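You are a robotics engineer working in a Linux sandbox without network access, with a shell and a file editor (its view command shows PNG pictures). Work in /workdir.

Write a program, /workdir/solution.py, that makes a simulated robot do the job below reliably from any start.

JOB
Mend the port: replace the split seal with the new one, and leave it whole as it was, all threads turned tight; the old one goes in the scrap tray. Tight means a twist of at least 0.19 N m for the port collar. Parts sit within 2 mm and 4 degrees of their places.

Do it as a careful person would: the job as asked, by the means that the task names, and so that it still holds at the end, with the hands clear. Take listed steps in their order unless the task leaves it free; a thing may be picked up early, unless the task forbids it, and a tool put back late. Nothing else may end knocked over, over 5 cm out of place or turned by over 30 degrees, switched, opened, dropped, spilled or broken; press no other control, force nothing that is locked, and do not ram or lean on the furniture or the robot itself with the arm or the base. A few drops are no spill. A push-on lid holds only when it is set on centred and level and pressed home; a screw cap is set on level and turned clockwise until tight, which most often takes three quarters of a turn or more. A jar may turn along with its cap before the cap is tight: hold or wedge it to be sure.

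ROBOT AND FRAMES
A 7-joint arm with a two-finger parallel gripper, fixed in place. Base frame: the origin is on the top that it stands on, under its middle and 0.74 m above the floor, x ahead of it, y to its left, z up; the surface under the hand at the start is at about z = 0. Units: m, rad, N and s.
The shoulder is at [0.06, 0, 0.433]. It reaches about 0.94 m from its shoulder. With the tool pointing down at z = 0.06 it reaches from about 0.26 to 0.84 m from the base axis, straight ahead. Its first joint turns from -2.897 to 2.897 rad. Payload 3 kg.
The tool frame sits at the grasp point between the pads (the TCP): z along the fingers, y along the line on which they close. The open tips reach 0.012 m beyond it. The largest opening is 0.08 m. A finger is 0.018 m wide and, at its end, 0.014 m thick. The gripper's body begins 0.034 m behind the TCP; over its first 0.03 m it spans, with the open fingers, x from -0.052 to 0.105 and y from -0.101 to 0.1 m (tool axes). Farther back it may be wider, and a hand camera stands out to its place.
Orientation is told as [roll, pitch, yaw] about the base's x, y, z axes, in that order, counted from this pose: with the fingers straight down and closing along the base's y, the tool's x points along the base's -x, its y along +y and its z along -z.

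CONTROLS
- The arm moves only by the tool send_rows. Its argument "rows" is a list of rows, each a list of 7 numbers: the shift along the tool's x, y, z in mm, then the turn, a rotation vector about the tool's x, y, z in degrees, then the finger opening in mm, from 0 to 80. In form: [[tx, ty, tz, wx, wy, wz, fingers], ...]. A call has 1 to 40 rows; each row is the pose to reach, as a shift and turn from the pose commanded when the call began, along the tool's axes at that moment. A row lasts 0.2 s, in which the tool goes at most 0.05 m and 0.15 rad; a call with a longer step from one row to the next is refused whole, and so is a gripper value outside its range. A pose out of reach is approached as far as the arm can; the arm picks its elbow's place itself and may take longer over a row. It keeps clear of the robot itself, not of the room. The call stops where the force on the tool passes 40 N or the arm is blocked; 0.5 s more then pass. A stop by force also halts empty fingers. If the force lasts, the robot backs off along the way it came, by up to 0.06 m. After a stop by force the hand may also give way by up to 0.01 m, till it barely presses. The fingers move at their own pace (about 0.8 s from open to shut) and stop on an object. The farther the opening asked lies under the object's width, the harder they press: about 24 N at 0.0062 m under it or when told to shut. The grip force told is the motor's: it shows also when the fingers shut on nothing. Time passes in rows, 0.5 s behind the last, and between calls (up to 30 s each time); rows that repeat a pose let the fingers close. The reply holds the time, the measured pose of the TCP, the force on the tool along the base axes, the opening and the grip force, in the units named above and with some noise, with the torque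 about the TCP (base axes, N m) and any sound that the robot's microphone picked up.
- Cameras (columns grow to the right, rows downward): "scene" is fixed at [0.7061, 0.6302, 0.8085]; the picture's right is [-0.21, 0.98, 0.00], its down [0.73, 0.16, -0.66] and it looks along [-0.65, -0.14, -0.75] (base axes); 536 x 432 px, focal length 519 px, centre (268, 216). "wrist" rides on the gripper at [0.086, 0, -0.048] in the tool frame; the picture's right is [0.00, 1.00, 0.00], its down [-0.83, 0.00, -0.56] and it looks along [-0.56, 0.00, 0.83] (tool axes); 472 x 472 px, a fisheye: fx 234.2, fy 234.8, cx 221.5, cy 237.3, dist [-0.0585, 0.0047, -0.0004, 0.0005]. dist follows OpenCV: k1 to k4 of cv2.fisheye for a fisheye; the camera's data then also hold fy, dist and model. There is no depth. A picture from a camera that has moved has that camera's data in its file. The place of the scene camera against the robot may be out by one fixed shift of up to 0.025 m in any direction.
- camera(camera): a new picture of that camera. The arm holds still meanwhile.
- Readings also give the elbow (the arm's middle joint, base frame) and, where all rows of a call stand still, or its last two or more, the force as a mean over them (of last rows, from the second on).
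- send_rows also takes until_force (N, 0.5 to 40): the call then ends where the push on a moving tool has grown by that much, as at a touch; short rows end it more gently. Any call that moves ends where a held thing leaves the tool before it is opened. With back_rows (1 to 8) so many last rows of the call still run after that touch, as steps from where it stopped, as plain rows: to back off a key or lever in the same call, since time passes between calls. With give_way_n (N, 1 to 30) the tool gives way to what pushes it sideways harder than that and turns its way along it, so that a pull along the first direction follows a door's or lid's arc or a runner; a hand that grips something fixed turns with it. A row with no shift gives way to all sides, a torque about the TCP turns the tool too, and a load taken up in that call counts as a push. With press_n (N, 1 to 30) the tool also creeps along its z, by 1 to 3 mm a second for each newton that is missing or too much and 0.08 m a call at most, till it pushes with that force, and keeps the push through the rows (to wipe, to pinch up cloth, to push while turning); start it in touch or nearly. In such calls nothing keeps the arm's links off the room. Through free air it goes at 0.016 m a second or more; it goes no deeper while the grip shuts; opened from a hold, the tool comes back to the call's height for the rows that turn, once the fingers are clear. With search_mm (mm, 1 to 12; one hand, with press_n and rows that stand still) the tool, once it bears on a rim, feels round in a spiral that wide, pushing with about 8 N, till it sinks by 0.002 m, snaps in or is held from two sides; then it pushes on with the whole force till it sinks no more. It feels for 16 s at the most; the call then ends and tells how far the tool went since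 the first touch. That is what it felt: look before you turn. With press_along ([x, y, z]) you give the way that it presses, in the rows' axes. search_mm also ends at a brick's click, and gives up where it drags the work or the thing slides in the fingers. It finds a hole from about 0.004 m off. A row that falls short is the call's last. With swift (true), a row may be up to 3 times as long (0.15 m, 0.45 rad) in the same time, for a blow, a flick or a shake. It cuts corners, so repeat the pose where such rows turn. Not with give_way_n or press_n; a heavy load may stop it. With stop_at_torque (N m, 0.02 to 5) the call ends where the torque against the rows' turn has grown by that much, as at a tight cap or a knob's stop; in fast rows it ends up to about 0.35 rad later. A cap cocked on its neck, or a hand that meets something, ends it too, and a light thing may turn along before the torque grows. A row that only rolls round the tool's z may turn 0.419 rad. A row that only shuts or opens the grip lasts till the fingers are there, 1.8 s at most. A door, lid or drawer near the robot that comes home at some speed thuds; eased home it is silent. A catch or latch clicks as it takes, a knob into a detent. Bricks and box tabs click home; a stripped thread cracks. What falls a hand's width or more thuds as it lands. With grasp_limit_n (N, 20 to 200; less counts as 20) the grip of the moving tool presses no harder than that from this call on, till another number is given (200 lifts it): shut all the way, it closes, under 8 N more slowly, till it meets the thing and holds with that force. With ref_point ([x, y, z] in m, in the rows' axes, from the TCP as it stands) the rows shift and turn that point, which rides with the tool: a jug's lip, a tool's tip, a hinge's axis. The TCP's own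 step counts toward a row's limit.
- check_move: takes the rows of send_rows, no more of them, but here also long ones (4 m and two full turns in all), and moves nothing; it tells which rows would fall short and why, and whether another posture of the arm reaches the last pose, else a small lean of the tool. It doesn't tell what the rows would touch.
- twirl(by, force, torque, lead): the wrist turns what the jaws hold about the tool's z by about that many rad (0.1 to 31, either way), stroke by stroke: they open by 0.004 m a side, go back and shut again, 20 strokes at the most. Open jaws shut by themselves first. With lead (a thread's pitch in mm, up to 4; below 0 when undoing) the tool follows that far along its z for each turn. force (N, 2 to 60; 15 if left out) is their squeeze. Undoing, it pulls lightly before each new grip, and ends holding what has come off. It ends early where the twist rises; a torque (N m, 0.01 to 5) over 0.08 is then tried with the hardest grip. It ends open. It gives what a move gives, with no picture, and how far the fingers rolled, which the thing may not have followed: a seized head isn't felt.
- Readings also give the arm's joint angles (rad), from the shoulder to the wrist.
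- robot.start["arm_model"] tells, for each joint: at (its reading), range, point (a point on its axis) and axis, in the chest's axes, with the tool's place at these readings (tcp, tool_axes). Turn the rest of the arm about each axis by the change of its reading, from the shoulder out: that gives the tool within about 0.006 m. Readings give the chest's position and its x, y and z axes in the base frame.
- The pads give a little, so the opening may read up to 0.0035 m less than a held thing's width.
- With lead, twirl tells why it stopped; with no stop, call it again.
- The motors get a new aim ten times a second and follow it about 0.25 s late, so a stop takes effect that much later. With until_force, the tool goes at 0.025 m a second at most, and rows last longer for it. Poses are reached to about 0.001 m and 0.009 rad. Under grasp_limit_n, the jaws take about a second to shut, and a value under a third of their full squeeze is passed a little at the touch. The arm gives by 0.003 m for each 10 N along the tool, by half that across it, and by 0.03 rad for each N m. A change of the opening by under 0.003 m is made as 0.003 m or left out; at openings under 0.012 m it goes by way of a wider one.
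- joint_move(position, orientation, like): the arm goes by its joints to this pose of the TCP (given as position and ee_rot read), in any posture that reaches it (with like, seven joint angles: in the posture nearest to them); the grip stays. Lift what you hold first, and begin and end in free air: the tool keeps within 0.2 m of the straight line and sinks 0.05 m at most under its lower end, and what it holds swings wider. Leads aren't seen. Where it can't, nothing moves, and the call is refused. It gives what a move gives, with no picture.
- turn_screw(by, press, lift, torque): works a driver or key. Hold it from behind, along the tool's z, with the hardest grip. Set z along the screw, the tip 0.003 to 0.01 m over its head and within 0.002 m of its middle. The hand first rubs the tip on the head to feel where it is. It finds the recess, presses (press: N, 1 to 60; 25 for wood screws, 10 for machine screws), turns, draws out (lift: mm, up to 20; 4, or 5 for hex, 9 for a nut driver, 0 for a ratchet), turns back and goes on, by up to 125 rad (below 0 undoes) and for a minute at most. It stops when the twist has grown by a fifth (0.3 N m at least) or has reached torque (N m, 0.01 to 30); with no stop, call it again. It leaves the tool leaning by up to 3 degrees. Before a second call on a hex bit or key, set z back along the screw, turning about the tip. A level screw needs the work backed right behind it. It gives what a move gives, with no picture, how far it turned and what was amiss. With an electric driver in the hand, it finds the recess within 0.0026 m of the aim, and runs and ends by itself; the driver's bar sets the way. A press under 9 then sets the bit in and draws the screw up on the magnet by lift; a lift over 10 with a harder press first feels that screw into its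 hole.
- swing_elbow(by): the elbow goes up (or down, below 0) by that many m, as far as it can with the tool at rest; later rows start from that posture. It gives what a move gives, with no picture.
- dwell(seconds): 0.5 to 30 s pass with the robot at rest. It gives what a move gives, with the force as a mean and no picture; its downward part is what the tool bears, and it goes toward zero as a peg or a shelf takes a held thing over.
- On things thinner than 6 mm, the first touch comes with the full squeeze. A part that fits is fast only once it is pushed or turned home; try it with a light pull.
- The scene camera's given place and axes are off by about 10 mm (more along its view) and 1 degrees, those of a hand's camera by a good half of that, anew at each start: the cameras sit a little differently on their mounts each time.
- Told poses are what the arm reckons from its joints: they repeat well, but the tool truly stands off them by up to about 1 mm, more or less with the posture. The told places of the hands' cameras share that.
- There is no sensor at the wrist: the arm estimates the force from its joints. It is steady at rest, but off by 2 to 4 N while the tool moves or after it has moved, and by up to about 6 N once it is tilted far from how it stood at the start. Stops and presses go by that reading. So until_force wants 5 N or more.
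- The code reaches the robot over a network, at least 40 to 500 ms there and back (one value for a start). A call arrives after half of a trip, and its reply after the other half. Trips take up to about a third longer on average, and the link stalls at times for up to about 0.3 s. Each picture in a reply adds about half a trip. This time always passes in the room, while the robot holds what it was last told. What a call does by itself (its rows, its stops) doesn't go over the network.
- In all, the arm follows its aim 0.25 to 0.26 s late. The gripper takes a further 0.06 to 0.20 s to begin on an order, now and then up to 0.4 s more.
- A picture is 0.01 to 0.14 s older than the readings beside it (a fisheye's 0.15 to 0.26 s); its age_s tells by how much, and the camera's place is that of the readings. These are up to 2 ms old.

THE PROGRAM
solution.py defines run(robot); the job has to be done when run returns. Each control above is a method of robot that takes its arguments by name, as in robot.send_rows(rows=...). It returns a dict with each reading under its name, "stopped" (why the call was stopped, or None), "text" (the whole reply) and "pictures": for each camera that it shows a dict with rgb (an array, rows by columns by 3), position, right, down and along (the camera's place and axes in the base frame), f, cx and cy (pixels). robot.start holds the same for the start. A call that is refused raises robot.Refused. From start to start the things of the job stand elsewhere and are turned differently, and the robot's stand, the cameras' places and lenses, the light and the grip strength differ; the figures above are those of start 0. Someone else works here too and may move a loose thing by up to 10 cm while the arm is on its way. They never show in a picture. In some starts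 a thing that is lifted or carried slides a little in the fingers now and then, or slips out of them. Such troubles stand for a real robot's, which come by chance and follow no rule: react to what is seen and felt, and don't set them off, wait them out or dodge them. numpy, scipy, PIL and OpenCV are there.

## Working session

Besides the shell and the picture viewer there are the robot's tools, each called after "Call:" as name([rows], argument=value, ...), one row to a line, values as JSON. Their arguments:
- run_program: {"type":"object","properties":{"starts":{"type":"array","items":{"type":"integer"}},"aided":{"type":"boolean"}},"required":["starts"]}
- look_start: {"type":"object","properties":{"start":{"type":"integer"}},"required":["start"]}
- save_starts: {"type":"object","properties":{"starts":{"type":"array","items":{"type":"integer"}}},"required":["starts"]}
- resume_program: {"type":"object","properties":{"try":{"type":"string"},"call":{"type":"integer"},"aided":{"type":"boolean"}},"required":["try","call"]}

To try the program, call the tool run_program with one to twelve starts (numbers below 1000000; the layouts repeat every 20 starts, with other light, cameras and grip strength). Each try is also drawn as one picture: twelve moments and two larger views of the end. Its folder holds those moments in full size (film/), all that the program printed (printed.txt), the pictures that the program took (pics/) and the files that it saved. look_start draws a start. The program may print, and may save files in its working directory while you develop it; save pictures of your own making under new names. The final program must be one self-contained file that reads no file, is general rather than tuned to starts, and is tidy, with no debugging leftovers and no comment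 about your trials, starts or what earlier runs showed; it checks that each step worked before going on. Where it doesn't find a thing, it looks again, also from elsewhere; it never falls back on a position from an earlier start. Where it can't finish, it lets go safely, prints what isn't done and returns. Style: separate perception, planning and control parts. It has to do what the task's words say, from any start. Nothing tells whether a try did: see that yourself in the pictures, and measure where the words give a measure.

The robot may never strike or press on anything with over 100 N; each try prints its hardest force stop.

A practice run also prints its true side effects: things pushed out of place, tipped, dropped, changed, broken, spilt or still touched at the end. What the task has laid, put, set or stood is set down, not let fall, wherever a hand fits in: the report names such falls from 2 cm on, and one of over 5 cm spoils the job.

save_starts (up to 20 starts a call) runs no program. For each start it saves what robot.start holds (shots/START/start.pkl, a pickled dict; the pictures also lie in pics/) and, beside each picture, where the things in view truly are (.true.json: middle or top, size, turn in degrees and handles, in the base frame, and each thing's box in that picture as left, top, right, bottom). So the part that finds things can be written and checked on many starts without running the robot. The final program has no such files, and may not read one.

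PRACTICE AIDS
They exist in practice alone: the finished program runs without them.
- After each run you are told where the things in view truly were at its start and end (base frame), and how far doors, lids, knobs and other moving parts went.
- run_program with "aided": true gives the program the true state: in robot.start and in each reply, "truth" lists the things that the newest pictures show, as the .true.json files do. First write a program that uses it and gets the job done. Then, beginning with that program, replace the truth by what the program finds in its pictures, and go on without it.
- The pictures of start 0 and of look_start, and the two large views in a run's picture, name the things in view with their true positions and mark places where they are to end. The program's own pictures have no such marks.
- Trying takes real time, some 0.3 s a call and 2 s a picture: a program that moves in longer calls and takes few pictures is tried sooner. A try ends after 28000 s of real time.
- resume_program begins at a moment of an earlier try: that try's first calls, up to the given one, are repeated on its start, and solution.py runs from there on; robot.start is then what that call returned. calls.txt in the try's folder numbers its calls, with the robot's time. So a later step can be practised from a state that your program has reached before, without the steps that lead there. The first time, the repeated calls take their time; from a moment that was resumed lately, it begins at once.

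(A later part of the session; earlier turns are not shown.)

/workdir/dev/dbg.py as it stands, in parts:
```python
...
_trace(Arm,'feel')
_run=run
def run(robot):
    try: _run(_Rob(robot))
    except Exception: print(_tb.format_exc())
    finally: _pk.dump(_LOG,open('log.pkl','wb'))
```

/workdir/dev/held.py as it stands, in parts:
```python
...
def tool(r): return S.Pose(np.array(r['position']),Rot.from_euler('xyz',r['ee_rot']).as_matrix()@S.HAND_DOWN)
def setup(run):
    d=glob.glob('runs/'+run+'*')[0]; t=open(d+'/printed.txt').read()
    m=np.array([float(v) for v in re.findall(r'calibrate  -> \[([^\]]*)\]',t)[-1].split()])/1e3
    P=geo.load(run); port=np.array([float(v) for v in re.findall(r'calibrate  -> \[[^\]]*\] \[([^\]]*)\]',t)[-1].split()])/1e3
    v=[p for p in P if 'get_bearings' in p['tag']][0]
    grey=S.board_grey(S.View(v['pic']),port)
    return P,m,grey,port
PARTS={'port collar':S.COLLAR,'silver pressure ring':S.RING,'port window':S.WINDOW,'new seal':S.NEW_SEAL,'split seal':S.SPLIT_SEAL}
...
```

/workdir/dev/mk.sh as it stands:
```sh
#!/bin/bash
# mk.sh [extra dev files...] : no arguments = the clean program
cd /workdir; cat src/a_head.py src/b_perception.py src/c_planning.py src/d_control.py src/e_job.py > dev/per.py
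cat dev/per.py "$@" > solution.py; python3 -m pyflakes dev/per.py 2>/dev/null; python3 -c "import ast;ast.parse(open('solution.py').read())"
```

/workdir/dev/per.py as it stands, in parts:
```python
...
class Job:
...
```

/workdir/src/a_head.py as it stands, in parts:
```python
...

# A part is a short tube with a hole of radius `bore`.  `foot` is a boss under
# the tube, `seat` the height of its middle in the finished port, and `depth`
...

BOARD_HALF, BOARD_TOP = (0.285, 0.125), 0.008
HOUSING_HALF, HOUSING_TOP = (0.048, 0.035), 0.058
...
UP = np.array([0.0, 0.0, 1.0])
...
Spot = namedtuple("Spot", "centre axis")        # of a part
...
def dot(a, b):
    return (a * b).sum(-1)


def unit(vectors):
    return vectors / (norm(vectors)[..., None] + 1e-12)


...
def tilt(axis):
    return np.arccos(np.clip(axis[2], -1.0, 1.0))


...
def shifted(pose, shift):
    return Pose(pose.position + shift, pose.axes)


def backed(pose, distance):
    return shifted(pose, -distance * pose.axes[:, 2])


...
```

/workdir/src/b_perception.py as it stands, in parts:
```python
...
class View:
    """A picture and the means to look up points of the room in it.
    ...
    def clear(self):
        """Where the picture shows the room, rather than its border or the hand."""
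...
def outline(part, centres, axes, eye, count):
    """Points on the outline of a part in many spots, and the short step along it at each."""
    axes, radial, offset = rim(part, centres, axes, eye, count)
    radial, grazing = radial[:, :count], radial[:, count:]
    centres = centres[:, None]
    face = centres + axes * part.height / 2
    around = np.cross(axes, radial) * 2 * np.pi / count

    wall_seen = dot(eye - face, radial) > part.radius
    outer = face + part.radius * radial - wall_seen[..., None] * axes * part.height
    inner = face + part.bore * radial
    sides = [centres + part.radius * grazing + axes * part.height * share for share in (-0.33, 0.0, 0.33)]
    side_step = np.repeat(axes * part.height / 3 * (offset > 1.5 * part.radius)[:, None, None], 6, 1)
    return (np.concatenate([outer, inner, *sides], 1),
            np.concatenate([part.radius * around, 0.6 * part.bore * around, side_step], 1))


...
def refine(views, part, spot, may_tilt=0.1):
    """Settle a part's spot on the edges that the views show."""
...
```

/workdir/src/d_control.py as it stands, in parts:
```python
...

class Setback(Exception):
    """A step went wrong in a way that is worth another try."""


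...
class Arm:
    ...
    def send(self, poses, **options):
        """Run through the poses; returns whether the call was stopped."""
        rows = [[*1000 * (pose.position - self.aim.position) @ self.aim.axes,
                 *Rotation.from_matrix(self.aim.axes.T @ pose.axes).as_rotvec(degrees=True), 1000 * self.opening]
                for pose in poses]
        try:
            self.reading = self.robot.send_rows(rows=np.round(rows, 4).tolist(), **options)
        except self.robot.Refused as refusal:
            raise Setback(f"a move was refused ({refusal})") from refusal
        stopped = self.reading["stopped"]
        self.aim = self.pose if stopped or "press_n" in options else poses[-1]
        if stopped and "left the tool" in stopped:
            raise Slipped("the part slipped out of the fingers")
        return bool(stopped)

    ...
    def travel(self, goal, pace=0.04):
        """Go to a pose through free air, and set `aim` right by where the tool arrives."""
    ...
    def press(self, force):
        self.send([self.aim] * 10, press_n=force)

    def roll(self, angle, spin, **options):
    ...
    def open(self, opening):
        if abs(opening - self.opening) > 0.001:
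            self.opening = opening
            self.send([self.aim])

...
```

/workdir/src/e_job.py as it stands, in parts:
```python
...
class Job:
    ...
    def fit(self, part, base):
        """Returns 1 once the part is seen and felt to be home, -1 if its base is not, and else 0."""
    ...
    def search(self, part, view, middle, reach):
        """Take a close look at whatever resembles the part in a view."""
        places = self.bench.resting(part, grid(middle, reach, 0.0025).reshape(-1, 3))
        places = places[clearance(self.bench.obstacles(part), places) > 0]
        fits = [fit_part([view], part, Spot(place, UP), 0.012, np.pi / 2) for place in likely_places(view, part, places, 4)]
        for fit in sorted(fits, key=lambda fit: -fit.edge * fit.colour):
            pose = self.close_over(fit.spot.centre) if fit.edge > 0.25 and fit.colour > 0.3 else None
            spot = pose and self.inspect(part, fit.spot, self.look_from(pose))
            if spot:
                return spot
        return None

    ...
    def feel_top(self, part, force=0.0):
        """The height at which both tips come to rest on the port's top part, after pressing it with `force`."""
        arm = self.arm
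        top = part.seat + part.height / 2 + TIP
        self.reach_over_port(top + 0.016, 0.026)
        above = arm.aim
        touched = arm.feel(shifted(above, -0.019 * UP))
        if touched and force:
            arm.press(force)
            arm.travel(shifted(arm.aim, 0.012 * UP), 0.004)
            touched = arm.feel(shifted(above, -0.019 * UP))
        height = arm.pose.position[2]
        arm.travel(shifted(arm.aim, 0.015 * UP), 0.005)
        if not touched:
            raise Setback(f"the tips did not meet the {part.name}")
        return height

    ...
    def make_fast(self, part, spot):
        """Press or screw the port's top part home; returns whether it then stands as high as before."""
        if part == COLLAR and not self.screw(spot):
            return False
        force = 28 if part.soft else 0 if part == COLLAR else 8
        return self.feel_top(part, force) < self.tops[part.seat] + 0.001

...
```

View /workdir/dev/v.png

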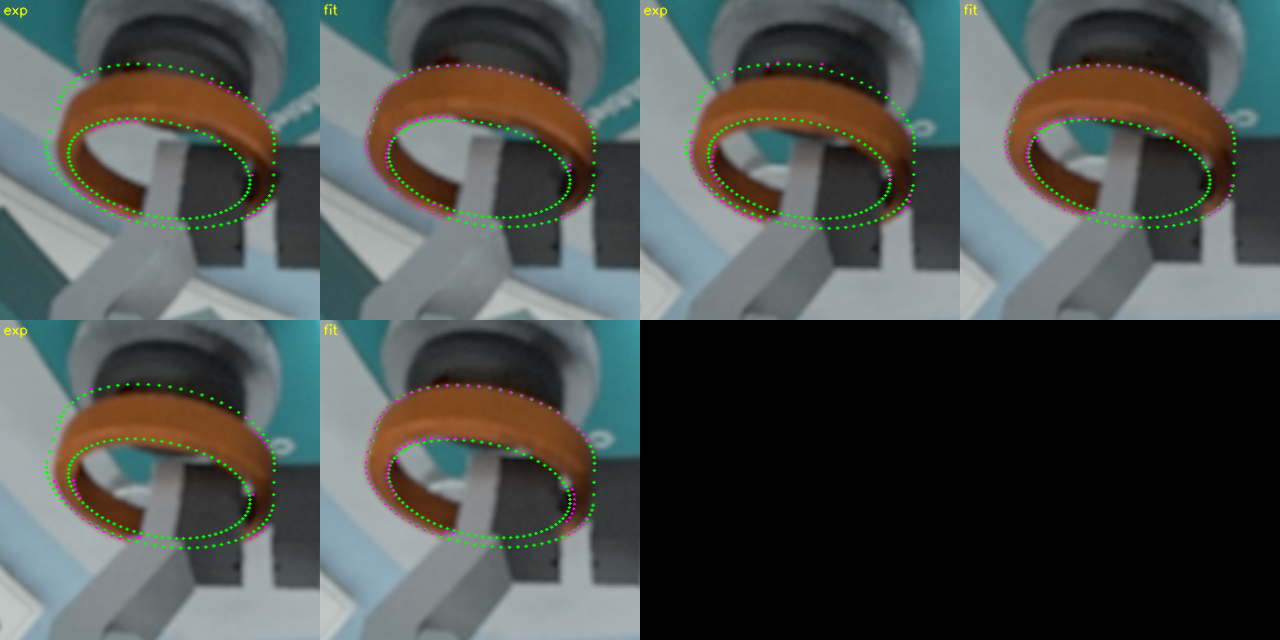

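```bash
cd /workdir && python3 - <<'EOF'
import re
p='src/a_head.py'; s=open(p).read()
old=s[s.index('# A part is a short tube'):s.index('BOARD_HALF')]
new='''# A part is a short tube with a hole of radius `bore` and edges rounded by `fillet`.
# `foot` is a boss under the tube, `seat` the height of its middle in the finished
# port, and `depth` how far the tips reach down its side.  Soft parts are taken by
# their wall.
Part = namedtuple("Part", "name colour radius bore height fillet foot seat depth soft")
COLLAR = Part("port collar", "dark", 0.0253, 0.0165, 0.035, 0.0, 0.0, 0.0755, 0.020, False)
RING = Part("pressure ring", "pale", 0.020, 0.016, 0.008, 0.0, 0.0, 0.085, 0.0067, False)
WINDOW = Part("port window", "dark", 0.020, 0.0155, 0.009, 0.0, 0.003, 0.0765, 0.0075, False)
SPLIT_SEAL = Part("split seal", "brown", 0.020, 0.016, 0.008, 0.0015, 0.0, 0.068, 0.005, True)
NEW_SEAL = SPLIT_SEAL._replace(name="new seal", colour="orange")
NECK = Part("bare neck", "pale", 0.0207, 0.0158, 0.006, 0.0, 0.0, 0.061, 0.0, False)

'''
s=s.replace(old,new); open(p,'w').write(s)
p='src/b_perception.py'; s=open(p).read()
old=s[s.index('    wall_seen = dot('):s.index('    sides = [centres')]
new='''    sight = eye - face - part.radius * radial
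    outward = unit(dot(sight, axes)[..., None] * radial - dot(sight, radial)[..., None] * axes)
    end = np.sign(dot(outward, axes))[..., None] * axes
    outer = centres + end * part.height / 2 + part.radius * radial + part.fillet * (outward - radial - end)
    inner = face + part.bore * radial
'''
s=s.replace(old,new); open(p,'w').write(s)
p='src/d_control.py'; s=open(p).read()
s=s.replace('''        self.aim = self.pose if stopped or "press_n" in options else poses[-1]
''','''        self.aim = self.pose if stopped else poses[-1]
''').replace('''        self.send([self.aim] * 10, press_n=force)
''','''        """Push along the fingers with this force for a while, then draw back clear."""
        self.send([self.aim] * 10, press_n=force)
        self.aim = backed(self.pose, -ARM_GIVE * force)
        self.travel(backed(self.pose, 0.008), 0.005)
''').replace('''class Setback(Exception):''','''ARM_GIVE = 0.00035          # along the tool, for each newton


class Setback(Exception):''')
open(p,'w').write(s)
p='src/e_job.py'; s=open(p).read()
s=s.replace('''            arm.travel(shifted(arm.aim, 0.012 * UP), 0.004)
''','').replace('force = 28 if','force = 30 if').replace('fit.edge > 0.25 and fit.colour > 0.3','fit.edge > 0.25 and fit.colour > 0.1')
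open(p,'w').write(s)
EOF
dev/mk.sh dev/dbg.py; cat > dev/t10.py <<'EOF'
# fillet estimates: refine from the truth in single views, report error along the ray
import sys; sys.path.insert(0,'dev')
from held import *
P,m,grey,port=setup(sys.argv[1])
for name,part in PARTS.items():
  for fil in (0,.0005,.001,.0015,.002):
    pa=part._replace(fillet=fil); E={}
    for i,p in enumerate(P[:45]):
        t=p['truth'].get(name); last=p['tag'].split('/')[-1]
        if not t or part.name not in p['tag'] or last.split(':')[0] not in('inspect','find','put_on_port'): continue
        T=tool(p['read']); v=S.View(p['pic'],m,grey,T,p['read']['finger_gap'])
        c=np.array(t['centre'])+[-.0009,.0004,0]
        f=S.refine([v],pa,S.Spot(c,S.UP)); ray=S.unit(c-v.eye)
        k='above' if -ray[2]>.95 else 'held' if last=='put_on_port' else 'aslant'
        E.setdefault(k,[]).append([(f.spot.centre-c)@ray*1e3,np.degrees(S.tilt(f.spot.axis)),f.edge*100])
    print(name,fil,{k:str(np.mean(e,0)) for k,e in E.items()})
EOF
python3 dev/t10.py 023
```

```text
port collar 0 {'above': '[ 0.2  1.3 79.2]', 'aslant': '[ 1.1  0.5 76.3]'}
port collar 0.0005 {'above': '[-0.2  1.6 79.8]', 'aslant': '[ 0.3  0.5 77.1]'}
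port collar 0.001 {'above': '[-0.7  6.4 73. ]', 'aslant': '[-0.5  0.4 75.8]'}
port collar 0.0015 {'above': '[-1.1  6.7 71.6]', 'aslant': '[-1.2  0.4 74.4]'}
port collar 0.002 {'above': '[-1.6  6.9 70.8]', 'aslant': '[-2.   0.4 73.5]'}
silver pressure ring 0 {'above': '[ 2.7  1.9 83.8]', 'aslant': '[ 2.9  2.5 72.6]'}
silver pressure ring 0.0005 {'above': '[ 2.3  1.8 85.3]', 'aslant': '[ 2.   2.7 72. ]'}
silver pressure ring 0.001 {'above': '[ 1.9  2.3 85.2]', 'aslant': '[ 1.2  3.2 68.9]'}
silver pressure ring 0.0015 {'above': '[ 1.4  3.3 86.8]', 'aslant': '[ 1.4  2.9 57. ]'}
silver pressure ring 0.002 {'above': '[ 1.   3.7 88. ]', 'aslant': '[ 0.6  2.5 53.6]'}
port window 0 {'above': '[ 0.5  2.  84.2]', 'aslant': '[ 1.   3.6 61.9]'}
port window 0.0005 {'above': '[ 0.   2.2 84.6]', 'aslant': '[ 0.4  3.2 63.7]'}
port window 0.001 {'above': '[-0.4  2.3 84.4]', 'aslant': '[-0.1  2.9 65.5]'}
port window 0.0015 {'above': '[-0.9  2.3 85.1]', 'aslant': '[-0.7  2.9 66. ]'}
port window 0.002 {'above': '[-1.3  2.1 84.3]', 'aslant': '[-1.3  3.2 65.4]'}
new seal 0 {'aslant': '[ 2.7  3.4 77.4]', 'above': '[ 0.4  2.1 87.1]', 'held': '[ 3.1  0.5 70.3]'}
new seal 0.0005 {'aslant': '[ 1.7  2.6 78.6]', 'above': '[-0.   2.1 86.5]', 'held': '[ 2.   0.4 71.2]'}
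new seal 0.001 {'aslant': '[ 0.7  2.  79.4]', 'above': '[-0.5  2.  86.5]', 'held': '[ 1.1  0.4 71.5]'}
new seal 0.0015 {'aslant': '[-0.1  1.5 80. ]', 'above': '[-1.   2.1 85.1]', 'held': '[ 0.2  0.9 71. ]'}
new seal 0.002 {'aslant': '[-0.7  1.7 80.4]', 'above': '[-1.4  2.1 85. ]', 'held': '[-0.6  1.5 72.4]'}
split seal 0 {'above': '[ 1.4  7.1 76.5]', 'aslant': '[ 0.8  1.3 65.3]'}
split seal 0.0005 {'above': '[ 1.  7. 76.]', 'aslant': '[-0.   1.3 64.8]'}
split seal 0.001 {'above': '[ 0.8  5.9 73.9]', 'aslant': '[-1.   1.2 63.4]'}
split seal 0.0015 {'above': '[ 0.5  5.3 74.1]', 'aslant': '[-1.9  1.2 62.5]'}
split seal 0.002 {'above': '[ 0.2  5.6 75.2]', 'aslant': '[-1.8  4.1 60.2]'}
```

```bash
cd /workdir && python3 - <<'EOF'
p='src/a_head.py'; s=open(p).read()
s=s.replace('0.016, 0.008, 0.0, 0.0, 0.085','0.016, 0.008, 0.0008, 0.0, 0.085').replace('0.009, 0.0, 0.003','0.009, 0.001, 0.003').replace('0.008, 0.0015, 0.0, 0.068','0.008, 0.0005, 0.0, 0.068').replace('colour="orange")','colour="orange", fillet=0.0013)')
open(p,'w').write(s)
p='dev/dbg.py'; s=open(p).read()
s=s.replace("_run=run\n","""_gf=Job.get_free; _SB=[0]
def _capped(self):
    _SB[0]+=1
    if _SB[0]==9: raise RuntimeError('too many setbacks')
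    return _gf(self)
Job.get_free=_capped
_run=run
""").replace("finally: _pk.dump(_LOG,open('log.pkl','wb'))","finally: _pk.dump(_LOG,open('log.pkl','wb')); print(('.'*100+'\\n')*20,'setbacks',_SB[0]-1)")
open(p,'w').write(s)
EOF
sed -i "s/print(('.'\*100+'\\\\n')\*20,'setbacks'/print('setbacks'/" dev/dbg.py; tail -3 dev/dbg.py; dev/mk.sh dev/dbg.py
```

```text
    try: _run(_Rob(robot))
    except Exception: print(_tb.format_exc())
    finally: _pk.dump(_LOG,open('log.pkl','wb')); print('setbacks',_SB[0]-1)
```

Call:
run_program(starts=[6,4], aided=true)

```text
start 6: the program ran to its end; ended at 753 s after 559 calls; force stops 0; side effects: none; picture: runs/024_start6/film.png
truly, at the start (base frame, m): new seal middle [0.321, 0.263, 0.012], turned -12.0 degrees; port window middle [0.52, 0.24, 0.076], turned 0.0 degrees; silver pressure ring middle [0.52, 0.24, 0.085], turned 0.0 degrees; port collar middle [0.52, 0.24, 0.076], turned 0.0 degrees; scrap tray top [0.72, 0.215, 0.012], turned 0.0 degrees; teal dive housing middle [0.52, 0.24, 0.039], turned 0.0 degrees; housing repair board middle [0.52, 0.245, 0.008], turned 0.0 degrees; scrap tray middle [0.72, 0.215, 0.019], turned 0.0 degrees
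truly, at the end (base frame, m): port window middle [0.521, 0.24, 0.076], turned 25.0 degrees; silver pressure ring middle [0.52, 0.239, 0.085], turned -50.0 degrees; port collar middle [0.52, 0.24, 0.076], turned 115.0 degrees; split seal middle [0.719, 0.214, 0.016], turned -28.0 degrees; scrap tray top [0.721, 0.215, 0.012], turned 0.0 degrees; teal dive housing middle [0.52, 0.24, 0.039], turned -1.0 degrees; scrap tray middle [0.721, 0.215, 0.019], turned 0.0 degrees; housing repair board middle [0.52, 0.245, 0.008], turned 0.0 degrees; housing port leaflet middle [0.5, 0.517, 0.133], turned -4.0 degrees
 [c456 p67] find pressure ring -> [518.9 239.2  85. ] t0.0 | T [520. 239.  85.] t0
      [c460 p67] feel  -> 0.0031 
      [c463 p67] feel  -> 0.0029 
    [c464 p67] feel_top pressure ring -> 0.1012 | T [521. 239.  85.] t0
  [c464 p67] make_fast pressure ring -> True | T [521. 239.  85.] t0
[c464 p67] fit pressure ring -> 1 | T [521. 239.  85.] t0
    [c468 p68] fit_part pressure ring -> [520.  239.2  84.1] t0.0 e0.91 c0.98 | T [521. 239.  85.] t0
  [c468 p68] tops_the_port pressure ring -> True | T [521. 239.  85.] t0
      [c472 p69] fit_part port collar -> [393.5 215.9  25.5] t1.6 e0.76 c1.00 | T [394. 216.  26.] t0
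      [c476 p70] fit_part port collar -> [393.4 216.6  25.1] t1.2 e0.73 c1.00 | T [394. 216.  26.] t0
    [c476 p70] inspect port collar -> [393.3 216.2  25.5] t0.0 | T [394. 216.  26.] t0
  [c476 p70] find port collar -> [393.3 216.2  25.5] t0.0 | T [394. 216.  26.] t0
    [c476 p70] plan_grasp port collar -> [393.3 216.2  35.3] y2.62 l0 | T [394. 216.  26.] t0
    [c481 p70] feel  -> 0.0000 
  [c483 p70] take port collar -> None | T [394. 216.  40.] t0
    [c488 p71] feel  -> 0.0094 
  [c491 p71] put_on_port  -> None 
[c491 p71] fit port collar -> 0 | T [521. 239.  80.] t0
      [c495 p72] fit_part port collar -> [519.7 239.7  80. ] t2.2 e0.75 c1.00 | T [521. 239.  80.] t0
      [c499 p73] fit_part port collar -> [520.  239.7  79.9] t0.7 e0.74 c1.00 | T [521. 239.  80.] t0
    [c499 p73] inspect port collar -> [520.  239.7  79.9] t0.7 | T [521. 239.  80.] t0
  [c499 p73] find port collar -> [520.  239.7  79.9] t0.7 | T [521. 239.  80.] t0
    [c502 p73] feel  -> 0.0000 
      ! 528 stopped in row 14: the torque grew by the amount asked; the commanded pose is now the measured one [] [519.8 241.1  85.7]
    [c536 p73] try_twist  -> True 
      [c543 p73] feel  -> 0.0031 
    [c544 p73] feel_top port collar -> 0.1055 | T [520. 240.  76.] t0
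  [c544 p73] make_fast port collar -> True | T [520. 240.  76.] t0
[c544 p73] fit port collar -> 1 | T [520. 240.  76.] t0
      [c548 p74] fit_part split seal -> [718.  214.7  14.4] t7.2 e0.64 c1.00 | T [719. 214.  16.] t0
      [c552 p75] fit_part split seal -> [718.  214.3  16.4] t1.6 e0.59 c1.00 | T [719. 214.  16.] t0
    [c552 p75] inspect split seal -> [717.9 214.6  16. ] t0.0 | T [719. 214.  16.] t0
  [c552 p75] find split seal -> [717.9 214.6  16. ] t0.0 | T [719. 214.  16.] t0
  [c556 p76] find_tray  -> None 
[c556 p76] scrap  -> True 
[c558 p76] get_free  -> None 
The port is mended.
setbacks 4

start 4: the program ran to its end; ended at 859 s after 554 calls; force stops 0; side effects: none; picture: runs/024_start4/film.png
truly, at the start (base frame, m): new seal middle [0.397, 0.166, 0.012], turned 123.0 degrees; port window middle [0.52, 0.19, 0.076], turned 0.0 degrees; silver pressure ring middle [0.52, 0.19, 0.085], turned 0.0 degrees; port collar middle [0.52, 0.19, 0.076], turned 0.0 degrees; scrap tray top [0.72, 0.165, 0.012], turned 0.0 degrees; teal dive housing middle [0.52, 0.19, 0.039], turned 0.0 degrees; housing repair board middle [0.52, 0.195, 0.008], turned 0.0 degrees; housing port leaflet middle [0.523, 0.451, 0.133], turned -1.0 degrees; scrap tray middle [0.72, 0.165, 0.019], turned 0.0 degrees
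truly, at the end (base frame, m): new seal middle [0.406, 0.117, 0.012], turned 127.0 degrees; port window middle [0.619, 0.191, 0.015], turned -15.0 degrees; silver pressure ring middle [0.632, 0.254, 0.012], turned -104.0 degrees; port collar middle [0.395, 0.252, 0.026], turned 92.0 degrees; split seal middle [0.72, 0.166, 0.016], turned 18.0 degrees; scrap tray top [0.72, 0.165, 0.012], turned 0.0 degrees; teal dive housing middle [0.519, 0.191, 0.039], turned 0.0 degrees; housing repair board middle [0.52, 0.195, 0.008], turned 0.0 degrees; housing port leaflet middle [0.523, 0.451, 0.133], turned -1.0 degrees
 p80] lay  -> None 
[c521 p80] get_free  -> None 
    [c526 p81] fit_part bare neck -> [519.6 191.8  59.2] t0.0 e0.78 c0.77 
  [c526 p81] tops_the_port bare neck -> True 
      [c530 p82] fit_part new seal -> [405.8 118.2  13.1] t12.8 e0.80 c1.00 | T [406. 117.  12.] t0
      [c534 p83] fit_part new seal -> [405.9 118.3  12.1] t0.2 e0.77 c1.00 | T [406. 117.  12.] t0
    [c534 p83] inspect new seal -> [405.9 118.3  12. ] t0.0 | T [406. 117.  12.] t0
  [c534 p83] find new seal -> [405.9 118.3  12. ] t0.0 | T [406. 117.  12.] t0
    [c534 p83] plan_grasp new seal -> [393.5 130.7  23.3] y0.79 l0 | T [406. 117.  12.] t0
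    [c539 p83] feel  -> 0.0000 
  [c541 p83] take new seal -> None | T [405. 118.  27.] t0
  [c545 p84] put_on_port  -> EXC Setback('the new seal has slid in the fingers') 
[c545 p84] fit new seal -> EXC Setback('the new seal has slid in the fingers') | T [519. 192.  84.] t0
Trying again: the new seal has slid in the fingers.
  [c545 p84] plan_set_aside  -> [394.8 129.2  23.2] y0.79 l0 
    [c548 p84] feel  -> 0.0098 
  [c551 p84] lay  -> None 
[c553 p84] get_free  -> None 
Traceback (most recent call last):
  File "solution.py", line 918, in attempt
    return step(*arguments)
  File "solution.py", line 1385, in g
    try: r=f(*a,**k); o=_fmt(r); return r
           ~^^^^^^^^
  File "solution.py", line 973, in fit
    self.put_on_port()
    ~~~~~~~~~~~~~~~~^^
  File "solution.py", line 1385, in g
    try: r=f(*a,**k); o=_fmt(r); return r
           ~^^^^^^^^
  File "solution.py", line 1262, in put_on_port
    raise Setback(f"the {part.name} has slid in the fingers")
<run_path>.Setback: the new seal has slid in the fingers

During handling of the above exception, another exception occurred:

Traceback (most recent call last):
  File "solution.py", line 1403, in run
    try: _run(_Rob(robot))
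         ~~~~^^^^^^^^^^^^^
  File "solution.py", line 1342, in run
    job.run()
    ~~~~~~~^^
  File "solution.py", line 910, in run
    self.build()
    ~~~~~~~~~~^^
  File "solution.py", line 954, in build
    layer = max(1, layer + self.attempt(self.fit, layers[layer], layers[layer - 1]))
                           ~~~~~~~~~~~~^^^^^^^^^^^^^^^^^^^^^^^^^^^^^^^^^^^^^^^^^^^^
  File "solution.py", line 921, in attempt
    self.get_free()
    ~~~~~~~~~~~~~^^
  File "solution.py", line 1398, in _capped
    if _SB[0]==9: raise RuntimeError('too many setbacks')
                  ^^^^^^^^^^^^^^^^^^^^^^^^^^^^^^^^^^^^^^^
RuntimeError: too many setbacks

setbacks 9
```

```bash
cd /workdir; grep -n "Trying\|EXC" runs/024_start*/printed.txt | cut -c1-190; python3 dev/held.py 024_start6 024_start4
```

```text
runs/024_start4/printed.txt:109:  [c246 p40] put_on_port  -> EXC Setback('the new seal has slid in the fingers') 
runs/024_start4/printed.txt:110:[c246 p40] fit new seal -> EXC Setback('the new seal has slid in the fingers') | T [519. 191.  85.] t0
runs/024_start4/printed.txt:111:Trying again: the new seal has slid in the fingers.
runs/024_start4/printed.txt:132:  [c290 p47] put_on_port  -> EXC Setback('the new seal has slid in the fingers') 
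runs/024_start4/printed.txt:133:[c290 p47] fit new seal -> EXC Setback('the new seal has slid in the fingers') | T [519. 191.  84.] t0
runs/024_start4/printed.txt:134:Trying again: the new seal has slid in the fingers.
runs/024_start4/printed.txt:162:  [c346 p57] put_on_port  -> EXC Setback('the new seal has slid in the fingers') 
runs/024_start4/printed.txt:163:[c346 p57] fit new seal -> EXC Setback('the new seal has slid in the fingers') | T [519. 192.  84.] t0
runs/024_start4/printed.txt:164:Trying again: the new seal has slid in the fingers.
runs/024_start4/printed.txt:185:  [c389 p64] put_on_port  -> EXC Setback('the new seal has slid in the fingers') 
runs/024_start4/printed.txt:186:[c389 p64] fit new seal -> EXC Setback('the new seal has slid in the fingers') | T [519. 191.  84.] t0
runs/024_start4/printed.txt:187:Trying again: the new seal has slid in the fingers.
runs/024_start4/printed.txt:201:  [c420 p68] put_on_port  -> EXC Setback('the new seal has slid in the fingers') 
runs/024_start4/printed.txt:202:[c420 p68] fit new seal -> EXC Setback('the new seal has slid in the fingers') | T [519. 192.  84.] t0
runs/024_start4/printed.txt:203:Trying again: the new seal has slid in the fingers.
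runs/024_start4/printed.txt:217:  [c451 p72] put_on_port  -> EXC Setback('the new seal has slid in the fingers') 
runs/024_start4/printed.txt:218:[c451 p72] fit new seal -> EXC Setback('the new seal has slid in the fingers') | T [519. 191.  84.] t0
runs/024_start4/printed.txt:219:Trying again: the new seal has slid in the fingers.
runs/024_start4/printed.txt:233:  [c482 p76] put_on_port  -> EXC Setback('the new seal has slid in the fingers') 
runs/024_start4/printed.txt:234:[c482 p76] fit new seal -> EXC Setback('the new seal has slid in the fingers') | T [519. 192.  84.] t0
runs/024_start4/printed.txt:235:Trying again: the new seal has slid in the fingers.
runs/024_start4/printed.txt:249:  [c513 p80] put_on_port  -> EXC Setback('the new seal has slid in the fingers') 
runs/024_start4/printed.txt:250:[c513 p80] fit new seal -> EXC Setback('the new seal has slid in the fingers') | T [518. 193.  84.] t0
runs/024_start4/printed.txt:251:Trying again: the new seal has slid in the fingers.
runs/024_start4/printed.txt:265:  [c545 p84] put_on_port  -> EXC Setback('the new seal has slid in the fingers') 
runs/024_start4/printed.txt:266:[c545 p84] fit new seal -> EXC Setback('the new seal has slid in the fingers') | T [519. 192.  84.] t0
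runs/024_start4/printed.txt:267:Trying again: the new seal has slid in the fingers.
runs/024_start6/printed.txt:102:  [c237 p37] put_on_port  -> EXC Setback('the new seal has slid in the fingers') 
runs/024_start6/printed.txt:103:[c237 p37] fit new seal -> EXC Setback('the new seal has slid in the fingers') | T [518. 239.  84.] t0
runs/024_start6/printed.txt:104:Trying again: the new seal has slid in the fingers.
runs/024_start6/printed.txt:118:  [c268 p41] put_on_port  -> EXC Setback('the new seal has slid in the fingers') 
runs/024_start6/printed.txt:119:[c268 p41] fit new seal -> EXC Setback('the new seal has slid in the fingers') | T [518. 239.  84.] t0
runs/024_start6/printed.txt:120:Trying again: the new seal has slid in the fingers.
runs/024_start6/printed.txt:134:  [c299 p45] put_on_port  -> EXC Setback('the new seal has slid in the fingers') 
runs/024_start6/printed.txt:135:[c299 p45] fit new seal -> EXC Setback('the new seal has slid in the fingers') | T [518. 238.  84.] t0
runs/024_start6/printed.txt:136:Trying again: the new seal has slid in the fingers.
runs/024_start6/printed.txt:150:  [c330 p49] put_on_port  -> EXC Setback('the new seal has slid in the fingers') 
runs/024_start6/printed.txt:151:[c330 p49] fit new seal -> EXC Setback('the new seal has slid in the fingers') | T [518. 238.  84.] t0
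runs/024_start6/printed.txt:152:Trying again: the new seal has slid in the fingers.
024_start6 36 new seal exp [  0.  -17.5  11.3] fit [ -1.5 -16.5  11.6] [  0.3   0.4 -57.3] e0.72 c1.00 T (array([ -0.4, -17.2,  11.9]), 0)
024_start6 40 new seal exp [  0.  -17.5  11.3] fit [ -1.5 -16.9  10.9] [  0.8   0.4 -57.3] e0.72 c1.00 T (array([ -0.5, -17.1,  10.6]), 0)
024_start6 44 new seal exp [ -0.  -17.5  11.3] fit [ -1.6 -16.5  11.1] [  1.2   0.2 -57.3] e0.70 c1.00 T (array([ -0.2, -16.5,  10.9]), 0)
024_start6 48 new seal exp [  0.  -17.5  11.3] fit [ -1.5 -16.6  11.6] [  1.    0.3 -57.3] e0.71 c1.00 T (array([ -0. , -16.1,  11.6]), 0)
024_start6 52 new seal exp [ -0.  -17.5  11.3] fit [ -1.7 -16.7  11.7] [  0.5   0.2 -57.3] e0.72 c1.00 T (array([  0.3, -16.1,  12.2]), 0)
024_start6 58 port window exp [-0.   0.   9.3] fit [0.  0.3 8.8] [  0.9   0.5 -57.3] e0.56 c1.00 T (array([ 0.6, -0.4,  9.8]), 0)
024_start6 64 silver pressure ring exp [0.  0.  9.6] fit [-0.6  0.7 10.5] [  2.5   0.5 -57.2] e0.36 c0.86 T (array([ 1. ,  0.2, 10.4]), 0)
024_start6 70 port collar exp [-0.   0.   9.8] fit [-1.3  0.1 10.2] [ -0.6   0.2 -57.3] e0.85 c1.00 T (array([ 0.3, -0.4, 10.1]), 0)
024_start4 39 new seal exp [ -0.  -17.5  11.3] fit [ -0.1 -16.1  10.9] [  0.3   0.3 -57.3] e0.68 c0.97 T (array([  0.8, -17.4,  11.1]), 0)
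024_start4 46 new seal exp [  0.  -17.5  11.3] fit [ -0.3 -15.7  11.2] [  0.5  -0.  -57.3] e0.64 c0.94 T (array([  0.5, -16.7,  11.4]), 0)
024_start4 56 new seal exp [ -0.  -17.5  11.3] fit [ -0.3 -15.7  10.8] [  0.5   0.1 -57.3] e0.69 c0.94 T (array([  0.4, -16.4,  11.2]), 0)
024_start4 63 new seal exp [  0.  -17.5  11.3] fit [  0.  -15.8  11. ] [  0.3  -0.1 -57.3] e0.67 c0.94 T (array([  0.8, -17.2,  10.8]), 0)
024_start4 67 new seal exp [ -0.  -17.5  11.3] fit [ -0.2 -16.   11.2] [  0.4   0.2 -57.3] e0.70 c1.00 T (array([  0.4, -17. ,  11.2]), 0)
024_start4 71 new seal exp [  0.  -17.5  11.3] fit [ -0.3 -16.1  11.3] [  0.3  -0.2 -57.3] e0.70 c0.92 T (array([  0.3, -16.9,  11.5]), 0)
024_start4 75 new seal exp [ -0.  -17.5  11.3] fit [  0.1 -15.9  10.8] [  0.1   0.4 -57.3] e0.69 c0.97 T (array([  1.3, -16.9,  10.8]), 0)
024_start4 79 new seal exp [  0.  -17.5  11.3] fit [ -0.2 -16.2  10.8] [  0.2   0.3 -57.3] e0.73 c0.97 T (array([  0.5, -16.8,  11. ]), 0)
024_start4 83 new seal exp [  0.  -17.5  11.3] fit [ -0.4 -15.8  10.9] [  0.7   0.1 -57.3] e0.65 c0.97 T (array([  0.3, -16.4,  11. ]), 0)
```

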